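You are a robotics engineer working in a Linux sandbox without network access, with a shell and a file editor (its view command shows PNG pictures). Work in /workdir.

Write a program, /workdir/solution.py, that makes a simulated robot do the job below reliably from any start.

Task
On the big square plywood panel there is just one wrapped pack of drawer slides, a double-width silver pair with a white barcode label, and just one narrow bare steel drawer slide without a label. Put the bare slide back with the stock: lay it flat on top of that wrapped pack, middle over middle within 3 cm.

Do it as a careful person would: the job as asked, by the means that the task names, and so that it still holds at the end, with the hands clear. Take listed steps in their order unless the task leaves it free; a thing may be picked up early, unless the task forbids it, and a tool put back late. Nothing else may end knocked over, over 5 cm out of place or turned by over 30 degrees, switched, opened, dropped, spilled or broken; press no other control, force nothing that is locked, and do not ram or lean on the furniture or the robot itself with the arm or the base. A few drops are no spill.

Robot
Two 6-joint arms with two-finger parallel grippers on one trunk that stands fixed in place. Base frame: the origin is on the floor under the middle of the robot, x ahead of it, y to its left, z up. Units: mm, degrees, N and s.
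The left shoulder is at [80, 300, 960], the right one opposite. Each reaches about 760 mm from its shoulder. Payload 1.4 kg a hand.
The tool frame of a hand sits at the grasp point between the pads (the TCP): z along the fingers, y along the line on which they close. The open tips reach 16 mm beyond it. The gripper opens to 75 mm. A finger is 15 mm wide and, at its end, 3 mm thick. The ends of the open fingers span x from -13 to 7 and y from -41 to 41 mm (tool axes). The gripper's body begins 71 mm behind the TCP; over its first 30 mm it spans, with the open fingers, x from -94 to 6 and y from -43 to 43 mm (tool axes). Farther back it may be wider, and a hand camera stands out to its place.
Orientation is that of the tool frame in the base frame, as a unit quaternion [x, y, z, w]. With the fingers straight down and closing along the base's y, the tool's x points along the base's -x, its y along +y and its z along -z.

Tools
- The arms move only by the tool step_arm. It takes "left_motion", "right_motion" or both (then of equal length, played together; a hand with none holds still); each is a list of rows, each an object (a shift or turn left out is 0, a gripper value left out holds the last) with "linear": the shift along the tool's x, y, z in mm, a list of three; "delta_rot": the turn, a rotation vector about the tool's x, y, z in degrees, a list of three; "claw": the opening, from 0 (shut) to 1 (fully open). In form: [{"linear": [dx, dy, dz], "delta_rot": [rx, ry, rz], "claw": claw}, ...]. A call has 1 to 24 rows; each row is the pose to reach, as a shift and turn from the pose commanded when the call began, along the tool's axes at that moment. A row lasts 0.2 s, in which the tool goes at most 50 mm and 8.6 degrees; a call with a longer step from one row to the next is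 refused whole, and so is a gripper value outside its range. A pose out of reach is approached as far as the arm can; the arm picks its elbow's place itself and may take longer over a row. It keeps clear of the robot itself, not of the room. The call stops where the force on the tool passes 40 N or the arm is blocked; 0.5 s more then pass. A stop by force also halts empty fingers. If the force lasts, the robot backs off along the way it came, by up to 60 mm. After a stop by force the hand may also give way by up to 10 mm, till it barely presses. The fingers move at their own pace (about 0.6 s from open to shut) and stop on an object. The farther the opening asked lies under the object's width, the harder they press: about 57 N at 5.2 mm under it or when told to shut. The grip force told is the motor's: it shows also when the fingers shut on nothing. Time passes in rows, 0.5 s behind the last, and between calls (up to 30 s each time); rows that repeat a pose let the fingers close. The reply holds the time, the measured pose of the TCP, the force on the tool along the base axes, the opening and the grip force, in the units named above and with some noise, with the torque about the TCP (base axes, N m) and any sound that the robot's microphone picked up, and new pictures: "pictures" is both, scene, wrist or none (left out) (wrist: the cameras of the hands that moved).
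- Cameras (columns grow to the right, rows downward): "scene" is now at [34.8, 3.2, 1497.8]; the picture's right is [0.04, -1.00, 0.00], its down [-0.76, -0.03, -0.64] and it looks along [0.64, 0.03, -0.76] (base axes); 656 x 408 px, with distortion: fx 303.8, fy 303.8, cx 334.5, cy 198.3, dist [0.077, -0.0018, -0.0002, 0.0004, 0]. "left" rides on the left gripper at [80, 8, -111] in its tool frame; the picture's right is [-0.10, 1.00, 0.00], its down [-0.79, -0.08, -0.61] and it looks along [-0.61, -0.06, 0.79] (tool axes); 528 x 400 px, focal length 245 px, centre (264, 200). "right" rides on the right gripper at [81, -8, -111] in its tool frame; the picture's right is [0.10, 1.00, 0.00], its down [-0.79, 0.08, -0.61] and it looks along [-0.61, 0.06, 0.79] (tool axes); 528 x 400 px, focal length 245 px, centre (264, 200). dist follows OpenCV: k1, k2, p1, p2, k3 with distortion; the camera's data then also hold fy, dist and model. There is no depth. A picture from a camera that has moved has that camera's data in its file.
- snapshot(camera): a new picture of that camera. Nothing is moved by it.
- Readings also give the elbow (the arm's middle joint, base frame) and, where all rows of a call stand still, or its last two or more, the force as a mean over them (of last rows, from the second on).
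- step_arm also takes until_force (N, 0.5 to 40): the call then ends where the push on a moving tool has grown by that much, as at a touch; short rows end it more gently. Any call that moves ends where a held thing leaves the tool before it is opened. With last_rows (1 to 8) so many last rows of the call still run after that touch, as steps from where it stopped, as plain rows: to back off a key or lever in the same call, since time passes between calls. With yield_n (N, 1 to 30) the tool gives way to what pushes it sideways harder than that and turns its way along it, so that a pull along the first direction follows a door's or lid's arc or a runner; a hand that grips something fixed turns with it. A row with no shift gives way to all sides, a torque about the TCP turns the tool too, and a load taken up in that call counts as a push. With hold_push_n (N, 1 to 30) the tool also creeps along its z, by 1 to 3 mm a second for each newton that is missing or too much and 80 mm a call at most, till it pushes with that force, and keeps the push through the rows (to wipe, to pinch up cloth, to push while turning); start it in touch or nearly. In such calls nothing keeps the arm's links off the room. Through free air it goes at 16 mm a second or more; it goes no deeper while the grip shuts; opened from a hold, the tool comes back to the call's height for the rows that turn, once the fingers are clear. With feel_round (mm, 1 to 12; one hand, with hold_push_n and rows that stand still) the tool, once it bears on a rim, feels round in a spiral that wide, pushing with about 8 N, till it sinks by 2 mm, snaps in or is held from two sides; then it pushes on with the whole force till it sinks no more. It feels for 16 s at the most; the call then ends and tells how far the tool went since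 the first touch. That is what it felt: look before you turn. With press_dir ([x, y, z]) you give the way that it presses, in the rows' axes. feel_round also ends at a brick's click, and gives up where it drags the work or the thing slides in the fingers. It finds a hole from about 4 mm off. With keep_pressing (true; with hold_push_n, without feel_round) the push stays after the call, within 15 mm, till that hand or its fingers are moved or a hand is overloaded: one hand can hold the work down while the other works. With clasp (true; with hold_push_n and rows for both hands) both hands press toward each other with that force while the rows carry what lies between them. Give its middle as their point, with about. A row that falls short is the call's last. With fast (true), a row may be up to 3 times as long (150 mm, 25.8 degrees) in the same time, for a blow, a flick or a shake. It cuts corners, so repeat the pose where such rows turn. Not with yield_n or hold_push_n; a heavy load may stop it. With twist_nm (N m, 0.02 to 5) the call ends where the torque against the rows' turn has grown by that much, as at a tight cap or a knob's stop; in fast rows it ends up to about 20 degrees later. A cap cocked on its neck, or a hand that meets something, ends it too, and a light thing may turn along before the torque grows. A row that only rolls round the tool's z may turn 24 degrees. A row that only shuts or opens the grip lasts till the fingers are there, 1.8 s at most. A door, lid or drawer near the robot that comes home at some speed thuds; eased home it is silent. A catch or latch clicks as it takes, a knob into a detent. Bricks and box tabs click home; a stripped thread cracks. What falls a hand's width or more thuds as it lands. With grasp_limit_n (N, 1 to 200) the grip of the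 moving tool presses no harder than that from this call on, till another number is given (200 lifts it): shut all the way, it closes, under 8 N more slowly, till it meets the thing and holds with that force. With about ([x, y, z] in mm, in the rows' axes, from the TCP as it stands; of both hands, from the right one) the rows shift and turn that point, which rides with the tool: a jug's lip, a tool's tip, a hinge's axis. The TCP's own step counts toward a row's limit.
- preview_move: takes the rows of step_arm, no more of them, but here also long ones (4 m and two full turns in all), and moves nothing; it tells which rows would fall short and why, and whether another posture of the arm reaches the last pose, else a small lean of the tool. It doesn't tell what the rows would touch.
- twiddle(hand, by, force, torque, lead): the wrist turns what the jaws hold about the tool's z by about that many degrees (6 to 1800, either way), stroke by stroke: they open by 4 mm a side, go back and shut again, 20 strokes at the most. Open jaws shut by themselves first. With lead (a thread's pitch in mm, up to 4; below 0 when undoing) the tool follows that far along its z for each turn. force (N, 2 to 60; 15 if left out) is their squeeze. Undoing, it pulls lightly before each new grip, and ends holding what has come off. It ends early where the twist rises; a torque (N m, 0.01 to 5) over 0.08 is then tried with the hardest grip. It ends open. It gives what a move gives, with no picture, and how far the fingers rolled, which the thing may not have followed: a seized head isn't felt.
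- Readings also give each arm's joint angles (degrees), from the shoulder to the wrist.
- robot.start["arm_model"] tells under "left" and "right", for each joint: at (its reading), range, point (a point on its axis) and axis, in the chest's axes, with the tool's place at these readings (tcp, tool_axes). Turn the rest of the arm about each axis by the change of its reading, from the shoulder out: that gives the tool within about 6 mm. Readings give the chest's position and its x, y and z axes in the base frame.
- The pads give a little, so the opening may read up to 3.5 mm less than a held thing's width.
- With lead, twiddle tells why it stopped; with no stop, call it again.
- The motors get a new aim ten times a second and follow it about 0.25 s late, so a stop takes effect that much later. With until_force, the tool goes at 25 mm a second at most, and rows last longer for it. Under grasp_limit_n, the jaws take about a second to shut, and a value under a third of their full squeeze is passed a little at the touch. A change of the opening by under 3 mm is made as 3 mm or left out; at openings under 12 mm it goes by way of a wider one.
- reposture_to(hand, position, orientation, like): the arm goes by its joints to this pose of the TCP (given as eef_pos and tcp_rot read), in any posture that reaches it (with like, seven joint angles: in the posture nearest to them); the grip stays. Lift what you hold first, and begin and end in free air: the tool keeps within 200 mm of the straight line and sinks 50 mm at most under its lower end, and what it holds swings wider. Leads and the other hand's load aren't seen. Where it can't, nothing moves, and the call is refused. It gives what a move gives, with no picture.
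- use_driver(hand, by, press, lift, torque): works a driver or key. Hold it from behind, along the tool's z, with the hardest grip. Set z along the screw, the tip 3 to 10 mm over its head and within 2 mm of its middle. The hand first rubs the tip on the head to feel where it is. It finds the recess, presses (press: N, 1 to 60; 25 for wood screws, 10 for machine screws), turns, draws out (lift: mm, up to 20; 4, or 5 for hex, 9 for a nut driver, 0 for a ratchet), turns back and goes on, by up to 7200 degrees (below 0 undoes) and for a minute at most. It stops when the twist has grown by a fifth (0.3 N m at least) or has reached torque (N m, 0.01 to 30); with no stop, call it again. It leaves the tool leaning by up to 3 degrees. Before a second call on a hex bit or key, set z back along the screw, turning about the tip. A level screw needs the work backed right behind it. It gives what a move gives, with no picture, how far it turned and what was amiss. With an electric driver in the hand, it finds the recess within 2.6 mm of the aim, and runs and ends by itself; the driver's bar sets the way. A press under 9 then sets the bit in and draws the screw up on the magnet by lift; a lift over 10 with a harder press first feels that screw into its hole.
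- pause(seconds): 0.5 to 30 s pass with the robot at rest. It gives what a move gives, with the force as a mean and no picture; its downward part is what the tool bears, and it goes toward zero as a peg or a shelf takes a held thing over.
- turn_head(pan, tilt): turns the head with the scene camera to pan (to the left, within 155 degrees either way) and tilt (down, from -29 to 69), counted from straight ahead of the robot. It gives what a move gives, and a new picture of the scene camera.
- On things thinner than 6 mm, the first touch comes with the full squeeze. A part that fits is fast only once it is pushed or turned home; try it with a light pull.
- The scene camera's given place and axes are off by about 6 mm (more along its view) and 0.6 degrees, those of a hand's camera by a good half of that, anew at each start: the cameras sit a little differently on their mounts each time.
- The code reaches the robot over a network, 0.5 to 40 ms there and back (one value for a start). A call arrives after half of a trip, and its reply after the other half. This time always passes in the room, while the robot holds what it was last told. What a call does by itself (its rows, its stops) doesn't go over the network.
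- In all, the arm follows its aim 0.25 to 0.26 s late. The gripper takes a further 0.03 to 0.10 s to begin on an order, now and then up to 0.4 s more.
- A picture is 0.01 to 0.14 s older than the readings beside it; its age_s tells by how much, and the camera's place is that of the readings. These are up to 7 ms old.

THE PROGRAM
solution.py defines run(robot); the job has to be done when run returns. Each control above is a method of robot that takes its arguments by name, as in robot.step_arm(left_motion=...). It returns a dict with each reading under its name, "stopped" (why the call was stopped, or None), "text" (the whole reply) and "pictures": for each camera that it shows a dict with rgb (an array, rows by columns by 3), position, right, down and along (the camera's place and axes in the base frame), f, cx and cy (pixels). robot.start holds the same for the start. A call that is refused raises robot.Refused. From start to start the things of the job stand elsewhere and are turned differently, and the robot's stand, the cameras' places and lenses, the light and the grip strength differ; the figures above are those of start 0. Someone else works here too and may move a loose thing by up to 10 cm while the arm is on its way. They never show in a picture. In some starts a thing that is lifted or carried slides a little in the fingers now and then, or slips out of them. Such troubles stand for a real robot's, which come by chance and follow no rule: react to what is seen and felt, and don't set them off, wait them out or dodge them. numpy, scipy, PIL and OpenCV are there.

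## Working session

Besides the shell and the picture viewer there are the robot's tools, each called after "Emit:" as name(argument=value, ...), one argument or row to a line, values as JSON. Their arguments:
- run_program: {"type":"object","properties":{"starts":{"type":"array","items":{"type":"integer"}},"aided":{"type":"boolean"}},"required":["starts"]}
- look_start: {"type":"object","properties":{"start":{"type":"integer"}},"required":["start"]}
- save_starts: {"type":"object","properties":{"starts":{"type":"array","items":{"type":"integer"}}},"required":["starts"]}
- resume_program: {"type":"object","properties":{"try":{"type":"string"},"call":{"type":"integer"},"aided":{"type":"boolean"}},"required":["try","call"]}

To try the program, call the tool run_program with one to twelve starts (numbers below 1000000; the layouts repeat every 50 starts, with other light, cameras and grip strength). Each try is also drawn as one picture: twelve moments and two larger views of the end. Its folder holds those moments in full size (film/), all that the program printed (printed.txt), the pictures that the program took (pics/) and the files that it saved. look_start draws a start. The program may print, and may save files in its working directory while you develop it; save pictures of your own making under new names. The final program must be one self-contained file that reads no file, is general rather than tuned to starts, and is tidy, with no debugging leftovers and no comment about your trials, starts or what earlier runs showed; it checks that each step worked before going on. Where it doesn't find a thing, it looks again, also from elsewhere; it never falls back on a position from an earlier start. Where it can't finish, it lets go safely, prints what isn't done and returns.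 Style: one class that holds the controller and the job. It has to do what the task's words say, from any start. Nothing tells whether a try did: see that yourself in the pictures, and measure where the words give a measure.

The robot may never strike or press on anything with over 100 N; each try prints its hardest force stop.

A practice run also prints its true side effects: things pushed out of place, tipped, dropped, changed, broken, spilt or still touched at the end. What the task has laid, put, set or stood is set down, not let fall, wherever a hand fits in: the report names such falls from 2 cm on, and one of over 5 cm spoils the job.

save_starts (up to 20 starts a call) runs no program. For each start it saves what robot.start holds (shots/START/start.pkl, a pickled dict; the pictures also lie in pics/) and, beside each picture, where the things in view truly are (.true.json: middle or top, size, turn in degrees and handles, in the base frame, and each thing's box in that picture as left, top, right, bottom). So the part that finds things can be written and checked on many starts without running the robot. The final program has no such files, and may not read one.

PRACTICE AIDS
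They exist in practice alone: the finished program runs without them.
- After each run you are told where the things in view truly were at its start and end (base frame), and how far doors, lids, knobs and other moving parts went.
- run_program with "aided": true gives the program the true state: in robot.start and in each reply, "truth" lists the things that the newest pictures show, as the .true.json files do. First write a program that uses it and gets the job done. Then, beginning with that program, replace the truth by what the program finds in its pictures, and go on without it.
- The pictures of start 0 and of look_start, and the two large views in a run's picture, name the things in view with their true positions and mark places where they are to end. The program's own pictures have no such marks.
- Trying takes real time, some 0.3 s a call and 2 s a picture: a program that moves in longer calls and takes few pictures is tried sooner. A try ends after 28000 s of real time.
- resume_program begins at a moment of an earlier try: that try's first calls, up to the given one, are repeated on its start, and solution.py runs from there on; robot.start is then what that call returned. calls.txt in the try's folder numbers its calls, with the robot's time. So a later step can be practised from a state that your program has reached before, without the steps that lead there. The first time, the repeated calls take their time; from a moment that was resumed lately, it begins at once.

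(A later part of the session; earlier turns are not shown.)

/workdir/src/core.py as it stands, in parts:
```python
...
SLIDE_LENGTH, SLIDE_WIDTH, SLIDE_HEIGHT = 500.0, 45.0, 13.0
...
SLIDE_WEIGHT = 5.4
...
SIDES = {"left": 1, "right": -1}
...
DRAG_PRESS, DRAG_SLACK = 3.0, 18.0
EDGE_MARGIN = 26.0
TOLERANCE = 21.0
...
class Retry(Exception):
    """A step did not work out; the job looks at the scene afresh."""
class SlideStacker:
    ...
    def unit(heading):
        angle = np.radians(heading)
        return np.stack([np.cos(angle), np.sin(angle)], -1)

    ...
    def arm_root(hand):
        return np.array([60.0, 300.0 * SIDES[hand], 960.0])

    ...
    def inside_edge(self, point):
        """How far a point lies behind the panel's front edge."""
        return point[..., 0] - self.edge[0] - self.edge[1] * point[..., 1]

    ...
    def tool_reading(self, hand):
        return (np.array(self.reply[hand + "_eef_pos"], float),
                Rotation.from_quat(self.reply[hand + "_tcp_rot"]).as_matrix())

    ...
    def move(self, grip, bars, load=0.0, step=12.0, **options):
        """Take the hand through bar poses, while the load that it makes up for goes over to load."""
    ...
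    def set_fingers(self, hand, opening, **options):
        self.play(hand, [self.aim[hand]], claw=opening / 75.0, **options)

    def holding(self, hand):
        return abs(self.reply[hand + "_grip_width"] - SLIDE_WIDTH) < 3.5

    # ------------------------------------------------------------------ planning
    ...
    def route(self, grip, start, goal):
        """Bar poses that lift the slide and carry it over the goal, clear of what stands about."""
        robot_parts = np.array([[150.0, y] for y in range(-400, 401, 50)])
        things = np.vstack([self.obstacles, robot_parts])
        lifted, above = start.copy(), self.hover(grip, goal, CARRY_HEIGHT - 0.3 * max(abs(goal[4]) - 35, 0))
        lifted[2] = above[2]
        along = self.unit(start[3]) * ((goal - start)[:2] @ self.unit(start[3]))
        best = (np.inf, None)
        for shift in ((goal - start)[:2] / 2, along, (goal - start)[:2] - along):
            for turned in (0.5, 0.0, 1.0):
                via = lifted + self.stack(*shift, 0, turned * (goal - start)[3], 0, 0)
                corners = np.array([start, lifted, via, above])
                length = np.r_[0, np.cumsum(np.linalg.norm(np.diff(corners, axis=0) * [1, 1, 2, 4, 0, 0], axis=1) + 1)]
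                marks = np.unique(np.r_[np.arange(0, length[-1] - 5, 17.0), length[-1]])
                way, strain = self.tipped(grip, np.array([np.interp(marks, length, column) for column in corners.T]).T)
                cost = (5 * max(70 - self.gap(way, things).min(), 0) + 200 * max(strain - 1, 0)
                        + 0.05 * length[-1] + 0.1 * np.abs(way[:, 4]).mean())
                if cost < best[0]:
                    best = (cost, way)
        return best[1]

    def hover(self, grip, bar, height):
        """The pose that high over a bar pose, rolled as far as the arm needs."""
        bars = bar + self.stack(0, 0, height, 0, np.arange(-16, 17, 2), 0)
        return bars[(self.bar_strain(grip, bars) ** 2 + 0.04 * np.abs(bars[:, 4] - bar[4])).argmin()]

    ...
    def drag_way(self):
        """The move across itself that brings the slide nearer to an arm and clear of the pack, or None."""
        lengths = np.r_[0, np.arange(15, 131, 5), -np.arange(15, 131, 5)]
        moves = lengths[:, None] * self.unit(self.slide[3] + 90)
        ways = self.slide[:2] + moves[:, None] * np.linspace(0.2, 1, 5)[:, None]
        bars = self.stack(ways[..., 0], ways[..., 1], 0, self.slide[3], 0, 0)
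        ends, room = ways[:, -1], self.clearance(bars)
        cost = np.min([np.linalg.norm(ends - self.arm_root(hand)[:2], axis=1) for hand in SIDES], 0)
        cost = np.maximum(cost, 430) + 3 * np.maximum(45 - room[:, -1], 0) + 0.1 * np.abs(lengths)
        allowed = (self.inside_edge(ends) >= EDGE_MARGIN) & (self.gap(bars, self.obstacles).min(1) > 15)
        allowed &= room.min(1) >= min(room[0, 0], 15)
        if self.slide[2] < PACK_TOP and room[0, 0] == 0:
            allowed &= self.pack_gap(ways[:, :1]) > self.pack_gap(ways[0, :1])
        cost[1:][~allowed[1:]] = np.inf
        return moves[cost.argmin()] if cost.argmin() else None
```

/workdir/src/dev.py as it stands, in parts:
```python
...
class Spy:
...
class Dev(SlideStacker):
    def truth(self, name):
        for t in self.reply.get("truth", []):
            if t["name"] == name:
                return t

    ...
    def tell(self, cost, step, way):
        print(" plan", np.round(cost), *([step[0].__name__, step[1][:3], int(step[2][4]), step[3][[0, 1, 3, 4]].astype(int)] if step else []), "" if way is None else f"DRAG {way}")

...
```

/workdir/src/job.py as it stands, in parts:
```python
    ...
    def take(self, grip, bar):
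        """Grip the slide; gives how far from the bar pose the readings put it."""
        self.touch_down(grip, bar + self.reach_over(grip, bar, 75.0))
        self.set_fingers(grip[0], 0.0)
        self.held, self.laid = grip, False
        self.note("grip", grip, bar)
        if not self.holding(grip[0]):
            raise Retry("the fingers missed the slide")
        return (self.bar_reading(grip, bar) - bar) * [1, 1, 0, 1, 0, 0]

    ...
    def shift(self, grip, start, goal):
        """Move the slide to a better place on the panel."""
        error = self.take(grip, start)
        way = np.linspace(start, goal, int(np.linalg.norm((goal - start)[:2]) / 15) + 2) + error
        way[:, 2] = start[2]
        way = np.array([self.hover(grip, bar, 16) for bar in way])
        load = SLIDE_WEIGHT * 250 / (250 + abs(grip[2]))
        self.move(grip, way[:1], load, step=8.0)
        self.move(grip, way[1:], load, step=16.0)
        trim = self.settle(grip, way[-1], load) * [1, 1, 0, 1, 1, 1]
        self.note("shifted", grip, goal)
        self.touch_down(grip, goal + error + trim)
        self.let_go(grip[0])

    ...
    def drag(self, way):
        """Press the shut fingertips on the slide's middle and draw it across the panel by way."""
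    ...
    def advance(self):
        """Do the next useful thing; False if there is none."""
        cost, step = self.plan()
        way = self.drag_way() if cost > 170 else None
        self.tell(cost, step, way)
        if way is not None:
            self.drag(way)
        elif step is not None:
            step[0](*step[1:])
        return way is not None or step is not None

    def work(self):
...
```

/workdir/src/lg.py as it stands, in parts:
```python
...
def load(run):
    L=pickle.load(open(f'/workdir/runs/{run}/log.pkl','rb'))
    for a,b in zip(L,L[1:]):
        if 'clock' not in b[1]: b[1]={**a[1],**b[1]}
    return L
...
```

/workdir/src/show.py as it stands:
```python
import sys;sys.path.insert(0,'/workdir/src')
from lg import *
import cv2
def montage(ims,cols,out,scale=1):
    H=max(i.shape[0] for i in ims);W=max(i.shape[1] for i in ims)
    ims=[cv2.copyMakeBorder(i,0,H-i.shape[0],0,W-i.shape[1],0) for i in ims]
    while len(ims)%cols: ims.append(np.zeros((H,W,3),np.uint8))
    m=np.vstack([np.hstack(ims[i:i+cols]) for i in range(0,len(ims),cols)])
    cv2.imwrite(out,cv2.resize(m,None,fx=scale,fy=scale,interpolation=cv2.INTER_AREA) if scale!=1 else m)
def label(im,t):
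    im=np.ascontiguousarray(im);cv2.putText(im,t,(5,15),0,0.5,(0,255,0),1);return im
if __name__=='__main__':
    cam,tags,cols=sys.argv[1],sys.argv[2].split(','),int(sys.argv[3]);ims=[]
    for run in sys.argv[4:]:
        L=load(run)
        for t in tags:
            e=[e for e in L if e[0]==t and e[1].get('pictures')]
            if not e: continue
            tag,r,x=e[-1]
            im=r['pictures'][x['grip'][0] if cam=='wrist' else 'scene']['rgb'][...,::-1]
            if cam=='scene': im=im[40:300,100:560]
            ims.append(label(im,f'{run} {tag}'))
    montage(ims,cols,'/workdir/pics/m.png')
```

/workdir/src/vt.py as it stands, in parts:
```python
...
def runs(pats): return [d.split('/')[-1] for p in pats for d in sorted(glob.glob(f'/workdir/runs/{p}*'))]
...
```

Emit:
run_program(
  starts=[18,37,17,34,21,22,23,24],
  aided=true,
)

```text
start 18: the program ran to its end; ended at 53 s after 26 calls; force stops 0; side effects: none; picture: runs/016_start18/film.png
truly, at the start (base frame, mm): drawer slide middle [422.0, -39.0, 938.0], turned 90.0 degrees; wrapped drawer slide pack middle [564.0, -2.0, 939.0], turned 91.0 degrees; slide middle rail middle [422.0, -39.0, 936.0], slid to -0.0 (shut 0.0, open 240.0); slide inner rail middle [422.0, -44.0, 942.0], slid to -0.0 (shut 0.0, open 240.0); tape measure middle [600.0, -400.0, 965.0], turned 90.0 degrees
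truly, at the end (base frame, mm): drawer slide middle [556.0, 3.0, 953.0], turned 93.0 degrees; wrapped drawer slide pack middle [564.0, -2.0, 939.0], turned 91.0 degrees; tape measure middle [600.0, -400.0, 965.0], turned 90.0 degrees
truly, parts that move: slide middle rail slides from 0 (shut) to 240 (open) mm: -0 at the start, -0 to -0 on the way, 0 at the end; slide inner rail slides from 0 (shut) to 240 (open) mm: -0 at the start, -0 to -0 on the way, 0 at the end
S [420 -39 932 90] m0.75 e103 gap 66 miss [-138 -37] TRUE [-142 -37] z938 t0 yaw-1 abs[-2 0]
 plan 19.0 lay ('left', 35, 0) 0 [558  -1 -89  20] 
 hover n0 w[11  0]/0.83
 over n0 foot 977 z 994
S [550 -1 947 92] m0.92 e233 gap 0 miss [-7 0] TRUE [-8 5] z953 t0 yaw2 abs[-5 -4]
Done: the slide lies on the pack, 8 mm from its middle.

start 37: the program ran to its end; ended at 318 s after 150 calls; force stops 0; side effects: none; picture: runs/016_start37/film.png
truly, at the start (base frame, mm): drawer slide middle [586.0, -141.0, 938.0], turned 90.0 degrees; wrapped drawer slide pack middle [809.0, 101.0, 939.0], turned 77.0 degrees; slide inner rail middle [586.0, -146.0, 942.0], slid to -0.0 (shut 0.0, open 240.0); slide middle rail middle [586.0, -141.0, 936.0], slid to -0.0 (shut 0.0, open 240.0); tape measure middle [800.0, -300.0, 965.0], turned 90.0 degrees
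truly, at the end (base frame, mm): drawer slide middle [797.0, 101.0, 953.0], turned 78.0 degrees; wrapped drawer slide pack middle [809.0, 101.0, 939.0], turned 77.0 degrees
truly, parts that move: slide inner rail slides from 0 (shut) to 240 (open) mm: -0 at the start, -0 to -0 on the way, 0 at the end; slide middle rail slides from 0 (shut) to 240 (open) mm: -0 at the start, -0 to -0 on the way, 0 at the end
S [594 -132 932  89] m0.58 e67 gap 103 miss [-224 -236] TRUE [-223 -242] z938 t0 yaw13 abs[8 8]
 plan inf DRAG [-40.    0.1]
 hover n0 w[-11   0]/0.77
S [551 -131 932  96] m0.63 e24 gap 144 miss [-267 -235] TRUE [-264 -241] z938 t0 yaw19 abs[6 8]
 plan 221.0 shift ('left', 35, -160) 4 [566 171 -83   8] 
 hover n0 w[-3  1]/1.12
Trying again: stopped in row 5 (left hand): the held thing left the tool; the commanded pose is now the measured one
S [555 -114 932  97] m0.63 e29 gap 137 miss [-262 -218] TRUE [-260 -225] z938 t0 yaw19 abs[6 9]
 plan 220.0 shift ('left', 35, -110) 8 [564 208 -82   8] 
 hover n0 w[-3  1]/1.00
Trying again: stopped in row 4 (left hand): the held thing left the tool; the commanded pose is now the measured one
S [563 -106 932  99] m0.60 e37 gap 127 miss [-254 -210] TRUE [-253 -216] z938 t0 yaw22 abs[7 8]
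 plan 209.0 shift ('left', 35, -160) 4 [565 197 -80   8] 
 hover n0 w[-4  1]/1.05
S [576 205 932 101] m0.61 e53 gap 90 miss [-242 101] TRUE [-240  97] z938 t0 yaw24 abs[7 7]
 plan 154.0 lay ('left', 25, 0) 8 [ 807  106 -102   68] 
 hover n0 w[-9  0]/0.81
Trying again: stopped in row 7 (left hand): the held thing left the tool; the commanded pose is now the measured one
S [642 185 932 99] m0.49 e119 gap 28 miss [-176  81] TRUE [-175  78] z938 t0 yaw22 abs[8 6]
 plan inf DRAG [-88.7 -15.5]
 hover n0 w[-10   0]/0.86
S [549 166 932 100] m0.57 e26 gap 114 miss [-269  62] TRUE [-266  60] z938 t0 yaw22 abs[6 5]
 plan 137.0 lay ('left', 25, 0) 4 [ 807  106 -102   68] 
 hover n0 w[-7  0]/0.85
Trying again: stopped in row 10 (left hand): the held thing left the tool; the commanded pose is now the measured one
S [542 172 932 102] m0.49 e19 gap 112 miss [-276  68] TRUE [-272  65] z938 t0 yaw25 abs[5 6]
 plan 129.0 lay ('left', 25, 0) 4 [ 807  106 -102   68] 
 hover n0 w[-7  0]/0.99
 over n0 foot 971 z 1003
S [807 106 947 77] m0.89 e283 gap 0 miss [-11  2] TRUE [-12  0] z953 t0 yaw1 abs[10 5]
Done: the slide lies on the pack, 12 mm from its middle.

start 17: the program ran to its end; ended at 97 s after 49 calls; force stops 0; side effects: none; picture: runs/016_start17/film.png
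truly, at the start (base frame, mm): drawer slide middle [599.0, -84.0, 938.0], turned 90.0 degrees; wrapped drawer slide pack middle [736.0, 82.0, 939.0], turned -101.0 degrees; slide inner rail middle [599.0, -89.0, 942.0], slid to -0.0 (shut 0.0, open 240.0); slide middle rail middle [599.0, -84.0, 936.0], slid to 0.0 (shut 0.0, open 240.0)
truly, at the end (base frame, mm): drawer slide middle [735.0, 70.0, 953.0], turned 77.0 degrees; wrapped drawer slide pack middle [736.0, 82.0, 939.0], turned -101.0 degrees
truly, parts that move: slide inner rail slides from 0 (shut) to 240 (open) mm: -0 at the start, -0 to 0.1 on the way, 0 at the end; slide middle rail slides from 0 (shut) to 240 (open) mm: 0 at the start, 0 to 0.1 on the way, 0 at the end
S [596 -74 932 89] m0.53 e132 gap 16 miss [-134 -160] TRUE [-137 -166] z938 t0 yaw11 abs[-2 9]
 plan 162.0 shift ('right', -30, 110) 11 [527  26 -90   0] 
 hover n0 w[10  0]/0.75
S [539 24 932 90] m0.56 e76 gap 71 miss [-191 -61] TRUE [-196 -66] z938 t0 yaw12 abs[0 8]
 plan 77.0 lay ('left', 35, 0) 8 [ 730   85 -101   54] 
 hover n0 w[5 0]/0.92
 over n0 foot 947 z 981
S [725 76 947 76] m0.59 e262 gap 0 miss [-4 -9] TRUE [-1 -12] z953 t0 yaw-2 abs[-9 6]
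Done: the slide lies on the pack, 11 mm from its middle.

start 34: the program ran to its end; ended at 57 s after 27 calls; force stops 0; side effects: none; picture: runs/016_start34/film.png
truly, at the start (base frame, mm): drawer slide middle [369.0, -204.0, 938.0], turned 90.0 degrees; wrapped drawer slide pack middle [515.0, 198.0, 939.0], turned 2.0 degrees; slide inner rail middle [369.0, -209.0, 942.0], slid to 0.0 (shut 0.0, open 240.0); slide middle rail middle [369.0, -204.0, 936.0], slid to 0.0 (shut 0.0, open 240.0); tape measure middle [600.0, -350.0, 965.0], turned 90.0 degrees
truly, at the end (base frame, mm): drawer slide middle [516.0, 202.0, 953.0], turned 4.0 degrees; wrapped drawer slide pack middle [515.0, 198.0, 939.0], turned 2.0 degrees; tape measure middle [600.0, -350.0, 965.0], turned 90.0 degrees
truly, parts that move: slide inner rail slides from 0 (shut) to 240 (open) mm: 0 at the start, 0 to 0 on the way, 0 at the end; slide middle rail slides from 0 (shut) to 240 (open) mm: 0 at the start, 0 to 0 on the way, 0 at the end
S [373 -202 932  89] m0.85 e49 gap 104 miss [-153 -407] TRUE [-146 -402] z938 t0 yaw88 abs[4 1]
 plan 39.0 lay ('right', 35, 0) 0 [527 205   2  48] 
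 hover n0 w[-6  0]/0.89
 over n0 foot 959 z 987
S [518 208 947  3] m0.90 e197 gap 0 miss [-8 3] TRUE [1 4] z953 t0 yaw2 abs[2 6]
Done: the slide lies on the pack, 9 mm from its middle.

start 21: the program ran to its end; ended at 56 s after 26 calls; force stops 0; side effects: none; picture: runs/016_start21/film.png
truly, at the start (base frame, mm): drawer slide middle [406.0, -135.0, 938.0], turned 90.0 degrees; wrapped drawer slide pack middle [575.0, 276.0, 939.0], turned -93.0 degrees; slide inner rail middle [406.0, -140.0, 942.0], slid to -0.0 (shut 0.0, open 240.0); slide middle rail middle [406.0, -135.0, 936.0], slid to 0.0 (shut 0.0, open 240.0); tape measure middle [600.0, -300.0, 965.0], turned 90.0 degrees
truly, at the end (base frame, mm): drawer slide middle [573.0, 262.0, 953.0], turned 88.0 degrees; wrapped drawer slide pack middle [575.0, 276.0, 939.0], turned -93.0 degrees
truly, parts that move: slide inner rail slides from 0 (shut) to 240 (open) mm: -0 at the start, -0 to -0 on the way, 0 at the end; slide middle rail slides from 0 (shut) to 240 (open) mm: 0 at the start, 0 to 0 on the way, 0 at the end
S [410 -132 932  89] m0.71 e84 gap 85 miss [-168 -400] TRUE [-169 -411] z938 t0 yaw3 abs[4 2]
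 plan 24.0 lay ('left', 35, 0) 4 [578 267 -93  20] 
 hover n0 w[0 0]/0.78
 over n0 foot 966 z 991
S [575 256 947 87] m0.91 e254 gap 0 miss [-2 -11] TRUE [-2 -14] z953 t0 yaw1 abs[2 -5]
Done: the slide lies on the pack, 12 mm from its middle.

start 22: the program ran to its end; ended at 55 s after 26 calls; force stops 0; side effects: none; picture: runs/016_start22/film.png
truly, at the start (base frame, mm): drawer slide middle [366.0, -124.0, 938.0], turned 90.0 degrees; wrapped drawer slide pack middle [627.0, 158.0, 939.0], turned 114.0 degrees; slide inner rail middle [366.0, -129.0, 942.0], slid to -0.0 (shut 0.0, open 240.0); tape measure middle [600.0, -400.0, 965.0], turned 90.0 degrees; slide middle rail middle [366.0, -124.0, 936.0], slid to -0.0 (shut 0.0, open 240.0)
truly, at the end (base frame, mm): drawer slide middle [611.0, 154.0, 953.0], turned 113.0 degrees; wrapped drawer slide pack middle [627.0, 158.0, 939.0], turned 114.0 degrees; tape measure middle [600.0, -400.0, 965.0], turned 90.0 degrees
truly, parts that move: slide inner rail slides from 0 (shut) to 240 (open) mm: -0 at the start, -0 to -0 on the way, 0 at the end; slide middle rail slides from 0 (shut) to 240 (open) mm: -0 at the start, -0 to -0 on the way, 0 at the end
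S [362 -125 932  90] m0.72 e46 gap 182 miss [-256 -282] TRUE [-261 -282] z938 t0 yaw-24 abs[-3 -1]
 plan 17.0 lay ('left', 35, 0) 0 [619 157 -65  16] 
 hover n0 w[0 0]/0.74
 over n0 foot 974 z 988
S [605 154 947 113] m0.89 e293 gap 0 miss [-14 -4] TRUE [-16 -4] z953 t0 yaw-1 abs[-5 0]
Done: the slide lies on the pack, 15 mm from its middle.

start 23: the program ran to its end; ended at 90 s after 41 calls; force stops 0; side effects: none; picture: runs/016_start23/film.png
truly, at the start (base frame, mm): drawer slide middle [381.0, -161.0, 938.0], turned 90.0 degrees; wrapped drawer slide pack middle [553.0, 96.0, 939.0], turned -92.0 degrees; slide inner rail middle [381.0, -166.0, 942.0], slid to -0.0 (shut 0.0, open 240.0); slide middle rail middle [381.0, -161.0, 936.0], slid to 0.0 (shut 0.0, open 240.0); tape measure middle [600.0, -450.0, 965.0], turned 90.0 degrees
truly, at the end (base frame, mm): drawer slide middle [548.0, 93.0, 953.0], turned 88.0 degrees; wrapped drawer slide pack middle [553.0, 96.0, 939.0], turned -92.0 degrees; tape measure middle [600.0, -450.0, 965.0], turned 90.0 degrees
truly, parts that move: slide inner rail slides from 0 (shut) to 240 (open) mm: -0 at the start, -0 to -0 on the way, 0 at the end; slide middle rail slides from 0 (shut) to 240 (open) mm: 0 at the start, 0 to 0 on the way, 0 at the end
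S [385 -153 932  89] m0.66 e61 gap 94 miss [-173 -251] TRUE [-172 -257] z938 t0 yaw2 abs[4 7]
 plan 20.0 lay ('left', 35, 0) 4 [559  97 -92  14] 
 hover n0 w[-5  0]/0.92
Trying again: stopped in row 6 (left hand): the held thing left the tool; the commanded pose is now the measured one
S [416 -112 932  88] m0.71 e92 gap 64 miss [-142 -209] TRUE [-142 -213] z938 t0 yaw1 abs[5 4]
 plan 19.0 lay ('left', 35, 0) 4 [559  97 -92  14] 
 hover n0 w[-5  0]/0.82
 over n0 foot 974 z 985
S [554 99 947 86] m0.93 e229 gap 0 miss [-5 1] TRUE [-5 -3] z953 t0 yaw0 abs[6 6]
Done: the slide lies on the pack, 5 mm from its middle.

start 24: the program ran to its end; ended at 53 s after 24 calls; force stops 0; side effects: none; picture: runs/016_start24/film.png
truly, at the start (base frame, mm): drawer slide middle [417.0, -85.0, 938.0], turned 90.0 degrees; wrapped drawer slide pack middle [612.0, 129.0, 939.0], turned 77.0 degrees; tape measure middle [600.0, -400.0, 965.0], turned 90.0 degrees; slide middle rail middle [417.0, -85.0, 936.0], slid to -0.0 (shut 0.0, open 240.0); slide inner rail middle [417.0, -90.0, 942.0], slid to -0.0 (shut 0.0, open 240.0)
truly, at the end (base frame, mm): drawer slide middle [605.0, 115.0, 953.0], turned 78.0 degrees; wrapped drawer slide pack middle [612.0, 129.0, 939.0], turned 77.0 degrees; tape measure middle [600.0, -400.0, 965.0], turned 90.0 degrees
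truly, parts that move: slide middle rail slides from 0 (shut) to 240 (open) mm: -0 at the start, -0 to -0 on the way, 0 at the end; slide inner rail slides from 0 (shut) to 240 (open) mm: -0 at the start, -0 to -0 on the way, 0 at the end
S [409 -79 932 90] m0.63 e96 gap 65 miss [-190 -209] TRUE [-195 -214] z938 t0 yaw13 abs[-7 5]
 plan 22.0 lay ('left', 30, 0) 0 [ 600  130 -103   26] 
 hover n0 w[9 0]/0.80
 over n0 foot 953 z 979
S [593 121 947 77] m0.88 e282 gap 0 miss [-6 -8] TRUE [-7 -14] z953 t0 yaw1 abs[-11  6]
Done: the slide lies on the pack, 11 mm from its middle.
```

View /workdir/runs/016_start37/film.png

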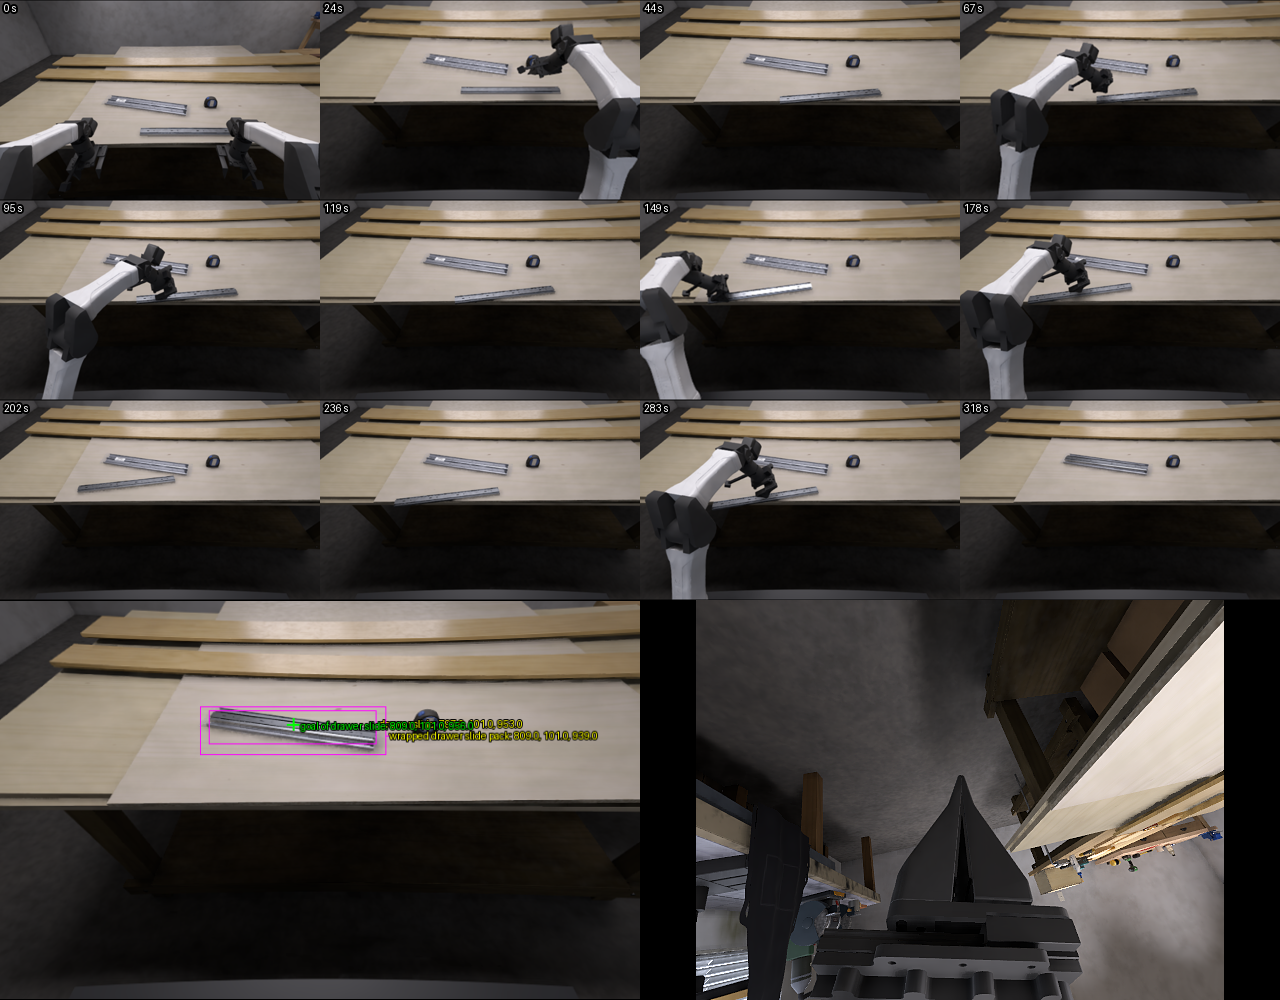

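```bash
cd /workdir/src; cat > c8.py <<'EOF'
from vt import *
for run in runs(sys.argv[1:]):
    L=load(run)
    for i,(t,r,x) in enumerate(L):
        if t=='grip':
            h=x['grip'][0];o=f"{run} {x['grip'][:3]} x{x['bar'][0]:.0f} roll {x['bar'][4]:.0f} read z {x['read'][2]-x['bar'][2]:.0f} roll {x['read'][4]:.1f} w {r[h+'_grip_width']} f {r[h+'_finger_force']} :"
            for t2,r2,x2 in L[i+1:]:
                o+=f" {r2['clock']-r['clock']:.1f}s/{r2[h+'_grip_width']}"
                if r2.get('stopped'): o+=' '+r2['stopped'][10:18]+('SLIP' if 'left the' in r2['stopped'] else 'BLOCK')+f" z{r2[h+'_eef_pos'][2]-r[h+'_eef_pos'][2]:.0f}";break
                if t2 in('over','shifted'): break
            print(o)
EOF
python c8.py 010 011 013 016
```

```text
010_start12 ('left', -15, 195) x528 roll -4 read z 4 roll -3.1 w 45.4 f 53.7 : 4.3s/45.4
010_start12 ('left', 10, 0) x517 roll 8 read z -1 roll 7.5 w 45.9 f 53.8 : 2.6s/45.4 6.8s/45.4 7.5s/45.4 8.3s/45.4
010_start16 ('left', -25, 160) x523 roll 0 read z 2 roll 1.5 w 45.1 f 51.5 : 2.9s/44.8
010_start16 ('left', 20, 0) x505 roll 4 read z -5 roll 1.6 w 45.5 f 50.6 : 2.8s/45.5 7.0s/45.5 7.7s/45.5 8.4s/45.5
010_start2 ('right', -25, 195) x540 roll 8 read z -14 roll 9.5 w 46.6 f 52.9 : 2.3s/0.0  row 9 (SLIP z21
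010_start2 ('left', -30, 110) x547 roll -4 read z -11 roll -3.4 w 46.2 f 52.8 : 2.9s/46.0
010_start2 ('left', 35, 0) x533 roll 4 read z -13 roll 6.4 w 46.2 f 52.9 : 4.0s/46.2 7.3s/46.2 8.0s/46.2 8.9s/46.2
010_start25 ('left', -25, 110) x544 roll -4 read z 3 roll -3.2 w 45.1 f 55.0 : 3.0s/45.1
010_start25 ('left', 30, 0) x536 roll 4 read z -0 roll 5.3 w 45.4 f 55.3 : 3.6s/45.4 7.9s/45.4  row 16 BLOCK z64
011_start0 ('right', -25, 0) x555 roll 8 read z -0 roll 7.7 w 45.6 f 57.3 : 3.0s/45.6 7.8s/45.0 8.5s/45.0 9.7s/45.0  row 1 (BLOCK z32
011_start17 ('left', -30, 160) x532 roll 0 read z 4 roll -0.0 w 45.0 f 52.7 : 2.0s/44.8 4.7s/44.8 5.4s/44.8 6.1s/44.8
011_start17 ('left', 30, 0) x504 roll 4 read z 1 roll 1.2 w 44.8 f 53.1 : 2.8s/44.8 6.0s/0.0  row 12 SLIP z126
011_start25 ('left', -30, 110) x544 roll -4 read z 2 roll -3.5 w 45.1 f 55.2 : 2.4s/45.1 5.1s/45.1 5.8s/45.1 6.5s/45.1
011_start25 ('left', 30, 0) x537 roll 4 read z -0 roll 5.0 w 45.4 f 54.7 : 3.6s/45.4 7.7s/45.4 8.9s/45.4  row 1 (BLOCK z40
011_start30 ('right', -20, 160) x504 roll 4 read z -2 roll 2.4 w 44.8 f 51.2 : 1.9s/44.8 4.4s/44.8 5.2s/44.8 5.9s/44.8
011_start30 ('left', 35, 0) x500 roll 0 read z 4 roll 1.0 w 44.8 f 51.9 : 2.6s/44.8 6.0s/44.8 6.8s/44.8 7.5s/44.8
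011_start34 ('right', 35, 0) x369 roll 0 read z -2 roll 0.9 w 44.9 f 51.4 : 2.7s/44.9 8.2s/44.9 10.3s/44.9 11.1s/44.9 11.8s/44.9
011_start4 ('right', -15, 0) x359 roll 0 read z -2 roll -0.4 w 44.9 f 50.2 : 2.6s/44.9 7.0s/44.9 7.7s/44.9 8.5s/44.9
011_start5 ('right', 10, 0) x417 roll 0 read z -1 roll 0.3 w 44.9 f 60.0 : 1.5s/44.9 3.4s/44.9 4.2s/44.8 4.9s/44.8
011_start5 ('left', 35, 0) x415 roll 0 read z -5 roll -1.0 w 44.7 f 60.1 : 3.3s/44.7 8.3s/44.7 9.0s/44.7 9.8s/44.7
013_start10 ('right', 35, 0) x370 roll 0 read z 0 roll 0.6 w 44.9 f 52.1 : 2.6s/44.9 7.4s/44.9
013_start11 ('right', 0, 0) x357 roll 0 read z -1 roll -0.5 w 44.8 f 56.1 : 1.6s/44.8 3.1s/44.8 3.9s/44.8 4.6s/44.8
013_start11 ('left', 35, 0) x361 roll 0 read z 7 roll 0.5 w 45.1 f 56.4 : 3.0s/44.8 8.0s/44.8
013_start13 ('right', -25, 0) x366 roll 0 read z -5 roll -1.1 w 44.8 f 57.0 : 2.6s/44.8 7.4s/44.8
013_start14 ('left', 10, 0) x375 roll 0 read z -0 roll 0.5 w 45.2 f 54.7 : 2.7s/44.9 6.0s/44.5
013_start15 ('right', 35, 0) x404 roll 0 read z 2 roll -1.1 w 44.9 f 52.4 : 2.6s/44.9 7.6s/44.9
013_start18 ('left', 35, 0) x422 roll 0 read z -4 roll -0.4 w 44.9 f 59.7 : 2.8s/44.7 5.1s/0.0  row 8 (SLIP z93
013_start18 ('right', 35, 0) x496 roll -4 read z 16 roll -5.0 w 36.1 f 59.7 : 0.7s/36.1 2.7s/75.0 4.1s/75.0 9.4s/75.0 13.1s/75.0 13.8s/75.0 13.8s/75.0 20.6s/75.0 23.1s/75.0 24.4s/75.0 25.2s/75.0 26.5s/75.0 27.7s/74.8 28.6s/75.0 30.2s/35.9 31.0s/35.9 32.4s/75.0 33.7s/75.0 39.1s/75.0 42.2s/75.0 43.0s/75.0 43.0s/75.0 49.7s/75.0 52.2s/75.0 53.6s/75.0 54.4s/75.0 55.9s/75.0 57.0s/74.8 57.9s/75.0 59.4s/0.0 60.2s/0.0 62.4s/75.0 63.8s/75.0 69.2s/75.0 73.1s/75.0 73.8s/75.0 73.8s/75.0
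013_start18 ('right', 35, 0) x492 roll -4 read z 15 roll -6.1 w 35.9 f 60.1 : 0.8s/35.9 2.2s/75.0 3.5s/75.0 8.9s/75.0 12.0s/75.0 12.8s/75.0 12.8s/75.0 19.5s/75.0 22.0s/75.0 23.4s/75.0 24.2s/75.0 25.7s/75.0 26.8s/74.8 27.7s/75.0 29.2s/0.0 30.0s/0.0 32.2s/75.0 33.6s/75.0 39.0s/75.0 42.9s/75.0 43.6s/75.0 43.6s/75.0
013_start18 ('right', 35, 0) x486 roll 0 read z 16 roll -1.0 w 0.0 f 46.6 : 0.8s/0.0 3.0s/75.0 4.4s/75.0 9.8s/75.0 13.7s/75.0 14.4s/75.0 14.4s/75.0
013_start19 ('left', 35, 0) x368 roll 0 read z 13 roll 0.0 w 44.9 f 54.7 : 3.0s/44.9 7.0s/44.9
013_start20 ('left', 35, 0) x428 roll 4 read z 4 roll 3.1 w 44.7 f 58.8 : 3.3s/44.7 8.5s/44.4
013_start6 ('right', -20, 0) x421 roll 0 read z -5 roll -1.5 w 45.0 f 54.0 : 2.6s/45.0 5.0s/45.0
013_start7 ('left', 35, 0) x467 roll 0 read z 8 roll -0.1 w 44.9 f 53.1 : 3.1s/0.0  row 12 SLIP z57
013_start7 ('left', 35, 0) x472 roll 4 read z 6 roll 3.3 w 44.7 f 53.1 : 3.2s/0.0  row 12 SLIP z68
013_start7 ('left', 35, 0) x470 roll 0 read z 7 roll 0.7 w 44.9 f 52.7 : 3.1s/44.7 7.1s/44.7
013_start8 ('left', 30, 0) x390 roll 0 read z 15 roll 0.0 w 44.9 f 58.6 : 3.0s/44.9 8.5s/44.7
013_start9 ('right', -20, 0) x430 roll 0 read z -2 roll -1.2 w 44.8 f 51.7 : 2.6s/44.8 6.4s/44.8
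016_start17 ('right', -30, 110) x596 roll 11 read z -1 roll 10.4 w 45.6 f 53.3 : 2.2s/34.4 4.5s/34.0 5.2s/34.0 6.0s/34.0
016_start17 ('left', 35, 0) x540 roll 8 read z 5 roll 6.1 w 45.0 f 53.2 : 3.2s/44.8 6.1s/44.4
016_start18 ('left', 35, 0) x420 roll 0 read z -4 roll -0.6 w 44.9 f 59.8 : 3.0s/44.9 5.3s/44.9
016_start21 ('left', 35, 0) x410 roll 4 read z 5 roll 3.6 w 44.7 f 56.5 : 3.0s/44.7 8.4s/44.7 9.1s/44.7
016_start22 ('left', 35, 0) x363 roll 0 read z 5 roll -0.7 w 44.9 f 55.0 : 3.0s/44.7 8.2s/44.7
016_start23 ('left', 35, 0) x386 roll 4 read z 6 roll 3.1 w 45.1 f 55.7 : 3.0s/45.1 5.1s/0.0  row 6 (SLIP z73
016_start23 ('left', 35, 0) x417 roll 4 read z 6 roll 3.6 w 45.1 f 56.2 : 3.1s/45.1 6.6s/45.1
016_start24 ('left', 30, 0) x409 roll 0 read z 8 roll 0.2 w 44.9 f 59.2 : 2.9s/44.9 6.9s/44.5
016_start34 ('right', 35, 0) x374 roll 0 read z -2 roll 0.8 w 44.9 f 50.8 : 2.9s/44.9 8.3s/44.9 10.6s/44.9
016_start37 ('left', 35, -160) x551 roll 4 read z -6 roll 5.2 w 46.2 f 51.5 : 2.4s/45.4 3.9s/0.0  row 5 (SLIP z35
016_start37 ('left', 35, -110) x556 roll 8 read z -11 roll 9.9 w 46.0 f 51.7 : 2.6s/46.0 4.1s/0.0  row 4 (SLIP z46
016_start37 ('left', 35, -160) x564 roll 4 read z -7 roll 5.2 w 45.8 f 52.1 : 2.2s/45.2 7.0s/45.0 7.8s/45.0 8.5s/45.0
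016_start37 ('left', 25, 0) x576 roll 8 read z -3 roll 8.2 w 45.6 f 52.1 : 3.4s/44.8 5.3s/0.0  row 7 (SLIP z96
016_start37 ('left', 25, 0) x549 roll 4 read z -8 roll 3.8 w 45.8 f 52.1 : 2.7s/0.0  row 10 SLIP z56
016_start37 ('left', 25, 0) x542 roll 4 read z -9 roll 5.5 w 45.6 f 51.9 : 3.2s/45.6 7.2s/45.6
```

```bash
cd /workdir/src; python - <<'EOF'
c=open('core.py').read()
c=c.replace('''        return abs(self.reply[hand + "_grip_width"] - SLIDE_WIDTH) < 3.5
''','''        return SLIDE_WIDTH / 2 < self.reply[hand + "_grip_width"] < SLIDE_WIDTH + 4
''')
c=c.replace('''        lifted, above = start.copy(), ''','''        lifted, above = self.off_edge(start), ''')
c=c.replace("shift in ((goal - start)[:2] / 2, along, (goal - start)[:2] - along)","shift in ((goal - lifted)[:2] / 2, along, (goal - lifted)[:2] - along)")
c=c.replace('''    def hover(self, grip, bar, height):''','''    def off_edge(self, bar):
        """The bar pose moved in from the panel's edge, so that a slide that slips there stays on the panel."""
        return bar + [np.clip(55 - self.inside_edge(bar), 0, 25), 0, 0, 0, 0, 0]

    def hover(self, grip, bar, height):''')
c=c.replace('''        cost = np.min([np.linalg.norm(ends - self.arm_root(hand)[:2], axis=1) for hand in SIDES], 0)
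        cost = np.maximum(cost, 430) + 3 * np.maximum(45 - room[:, -1], 0) + 0.1 * np.abs(lengths)
''','''        cost = (np.maximum(ends[:, 0] - EASY_REACH, 0) + 0.5 * np.maximum(50 - self.inside_edge(ends), 0)
                + 3 * np.maximum(45 - room[:, -1], 0) + 0.1 * np.abs(lengths))
''')
c=c.replace("lengths = np.r_[0, np.arange(15, 131, 5), -np.arange(15, 131, 5)]","lengths = np.r_[0, np.arange(10, 131, 5), -np.arange(10, 131, 5)]")
c=c.replace("EDGE_MARGIN = 26.0","EDGE_MARGIN = 28.0\nEASY_REACH = 490.0")
open('core.py','w').write(c)
j=open('job.py').read()
j=j.replace('''        if not self.holding(grip[0]):
            raise Retry("the fingers missed the slide")''','''        if abs(self.reply[grip[0] + "_grip_width"] - SLIDE_WIDTH) > 3.5:
            raise Retry("the fingers missed the slide")''')
j=j.replace('''        way = np.array([self.hover(grip, bar, 16) for bar in way])
''','''        way[:-1] = [self.off_edge(bar) for bar in way[:-1]]
        way = np.array([self.hover(grip, bar, 16) for bar in way])
''')
j=j.replace('''        way = self.drag_way() if cost > 170 else None
        self.tell(cost, step, way)
        if way is not None:
            self.drag(way)
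        elif step is not None:
            step[0](*step[1:])
        return way is not None or step is not None
''','''        way = self.drag_way()
        self.tell(cost, step, way)
        if way is not None and (step is None or (abs(step[2][4]) >= 8 and np.linalg.norm(way) >= 20)):
            self.drag(way)
        elif step is not None:
            step[0](*step[1:])
        return way is not None or step is not None
''')
open('job.py','w').write(j)
EOF
cat > drop.py <<'EOF'


class Drop(Dev):
    dropped = False

    def lay(self, grip, start, goal):
        if self.dropped:
            return super().lay(grip, start, goal)
        self.dropped = True
        key = int(self.truth("wrapped drawer slide pack")["centre"][0])
        distance = DROPS.get(key, [0, 25, 40, 55, 70, 80, 95][key % 7])
        error = self.take(grip, start)
        way = self.route(grip, start + error, goal + error)
        lift = np.argmax(way[:, 2] > way[-1, 2] - 1) + 1
        across = np.abs((way - way[-1])[:, :2] @ self.unit(goal[3] + 90))
        last = max(np.argmax(across <= distance + 0.1), lift)
        self.move(grip, way[1:lift], SLIDE_WEIGHT, step=10.0)
        self.move(grip, way[lift:last + 1], SLIDE_WEIGHT, step=30.0, pictures="scene")
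        print("FORCED DROP at", distance, round(across[last]), "z", self.truth("drawer slide")["centre"][2])
        self.set_fingers(grip[0], 60.0)
        self.aim[grip[0]] = self.tool_reading(grip[0])
        self.held = None
        raise Retry("forced")


DROPS = {564: 75, 756: 0, 763: 50, 575: 0, 627: 50, 612: 40, 515: 80, 770: 75}


def run(robot):
    spy = Spy(robot)
    try:
        Drop(spy).work()
    finally:
        pickle.dump(spy.log, open("log.pkl", "wb"))
EOF
cat core.py see.py job.py dev.py drop.py > ../solution.py
```

```text
(no output)
```

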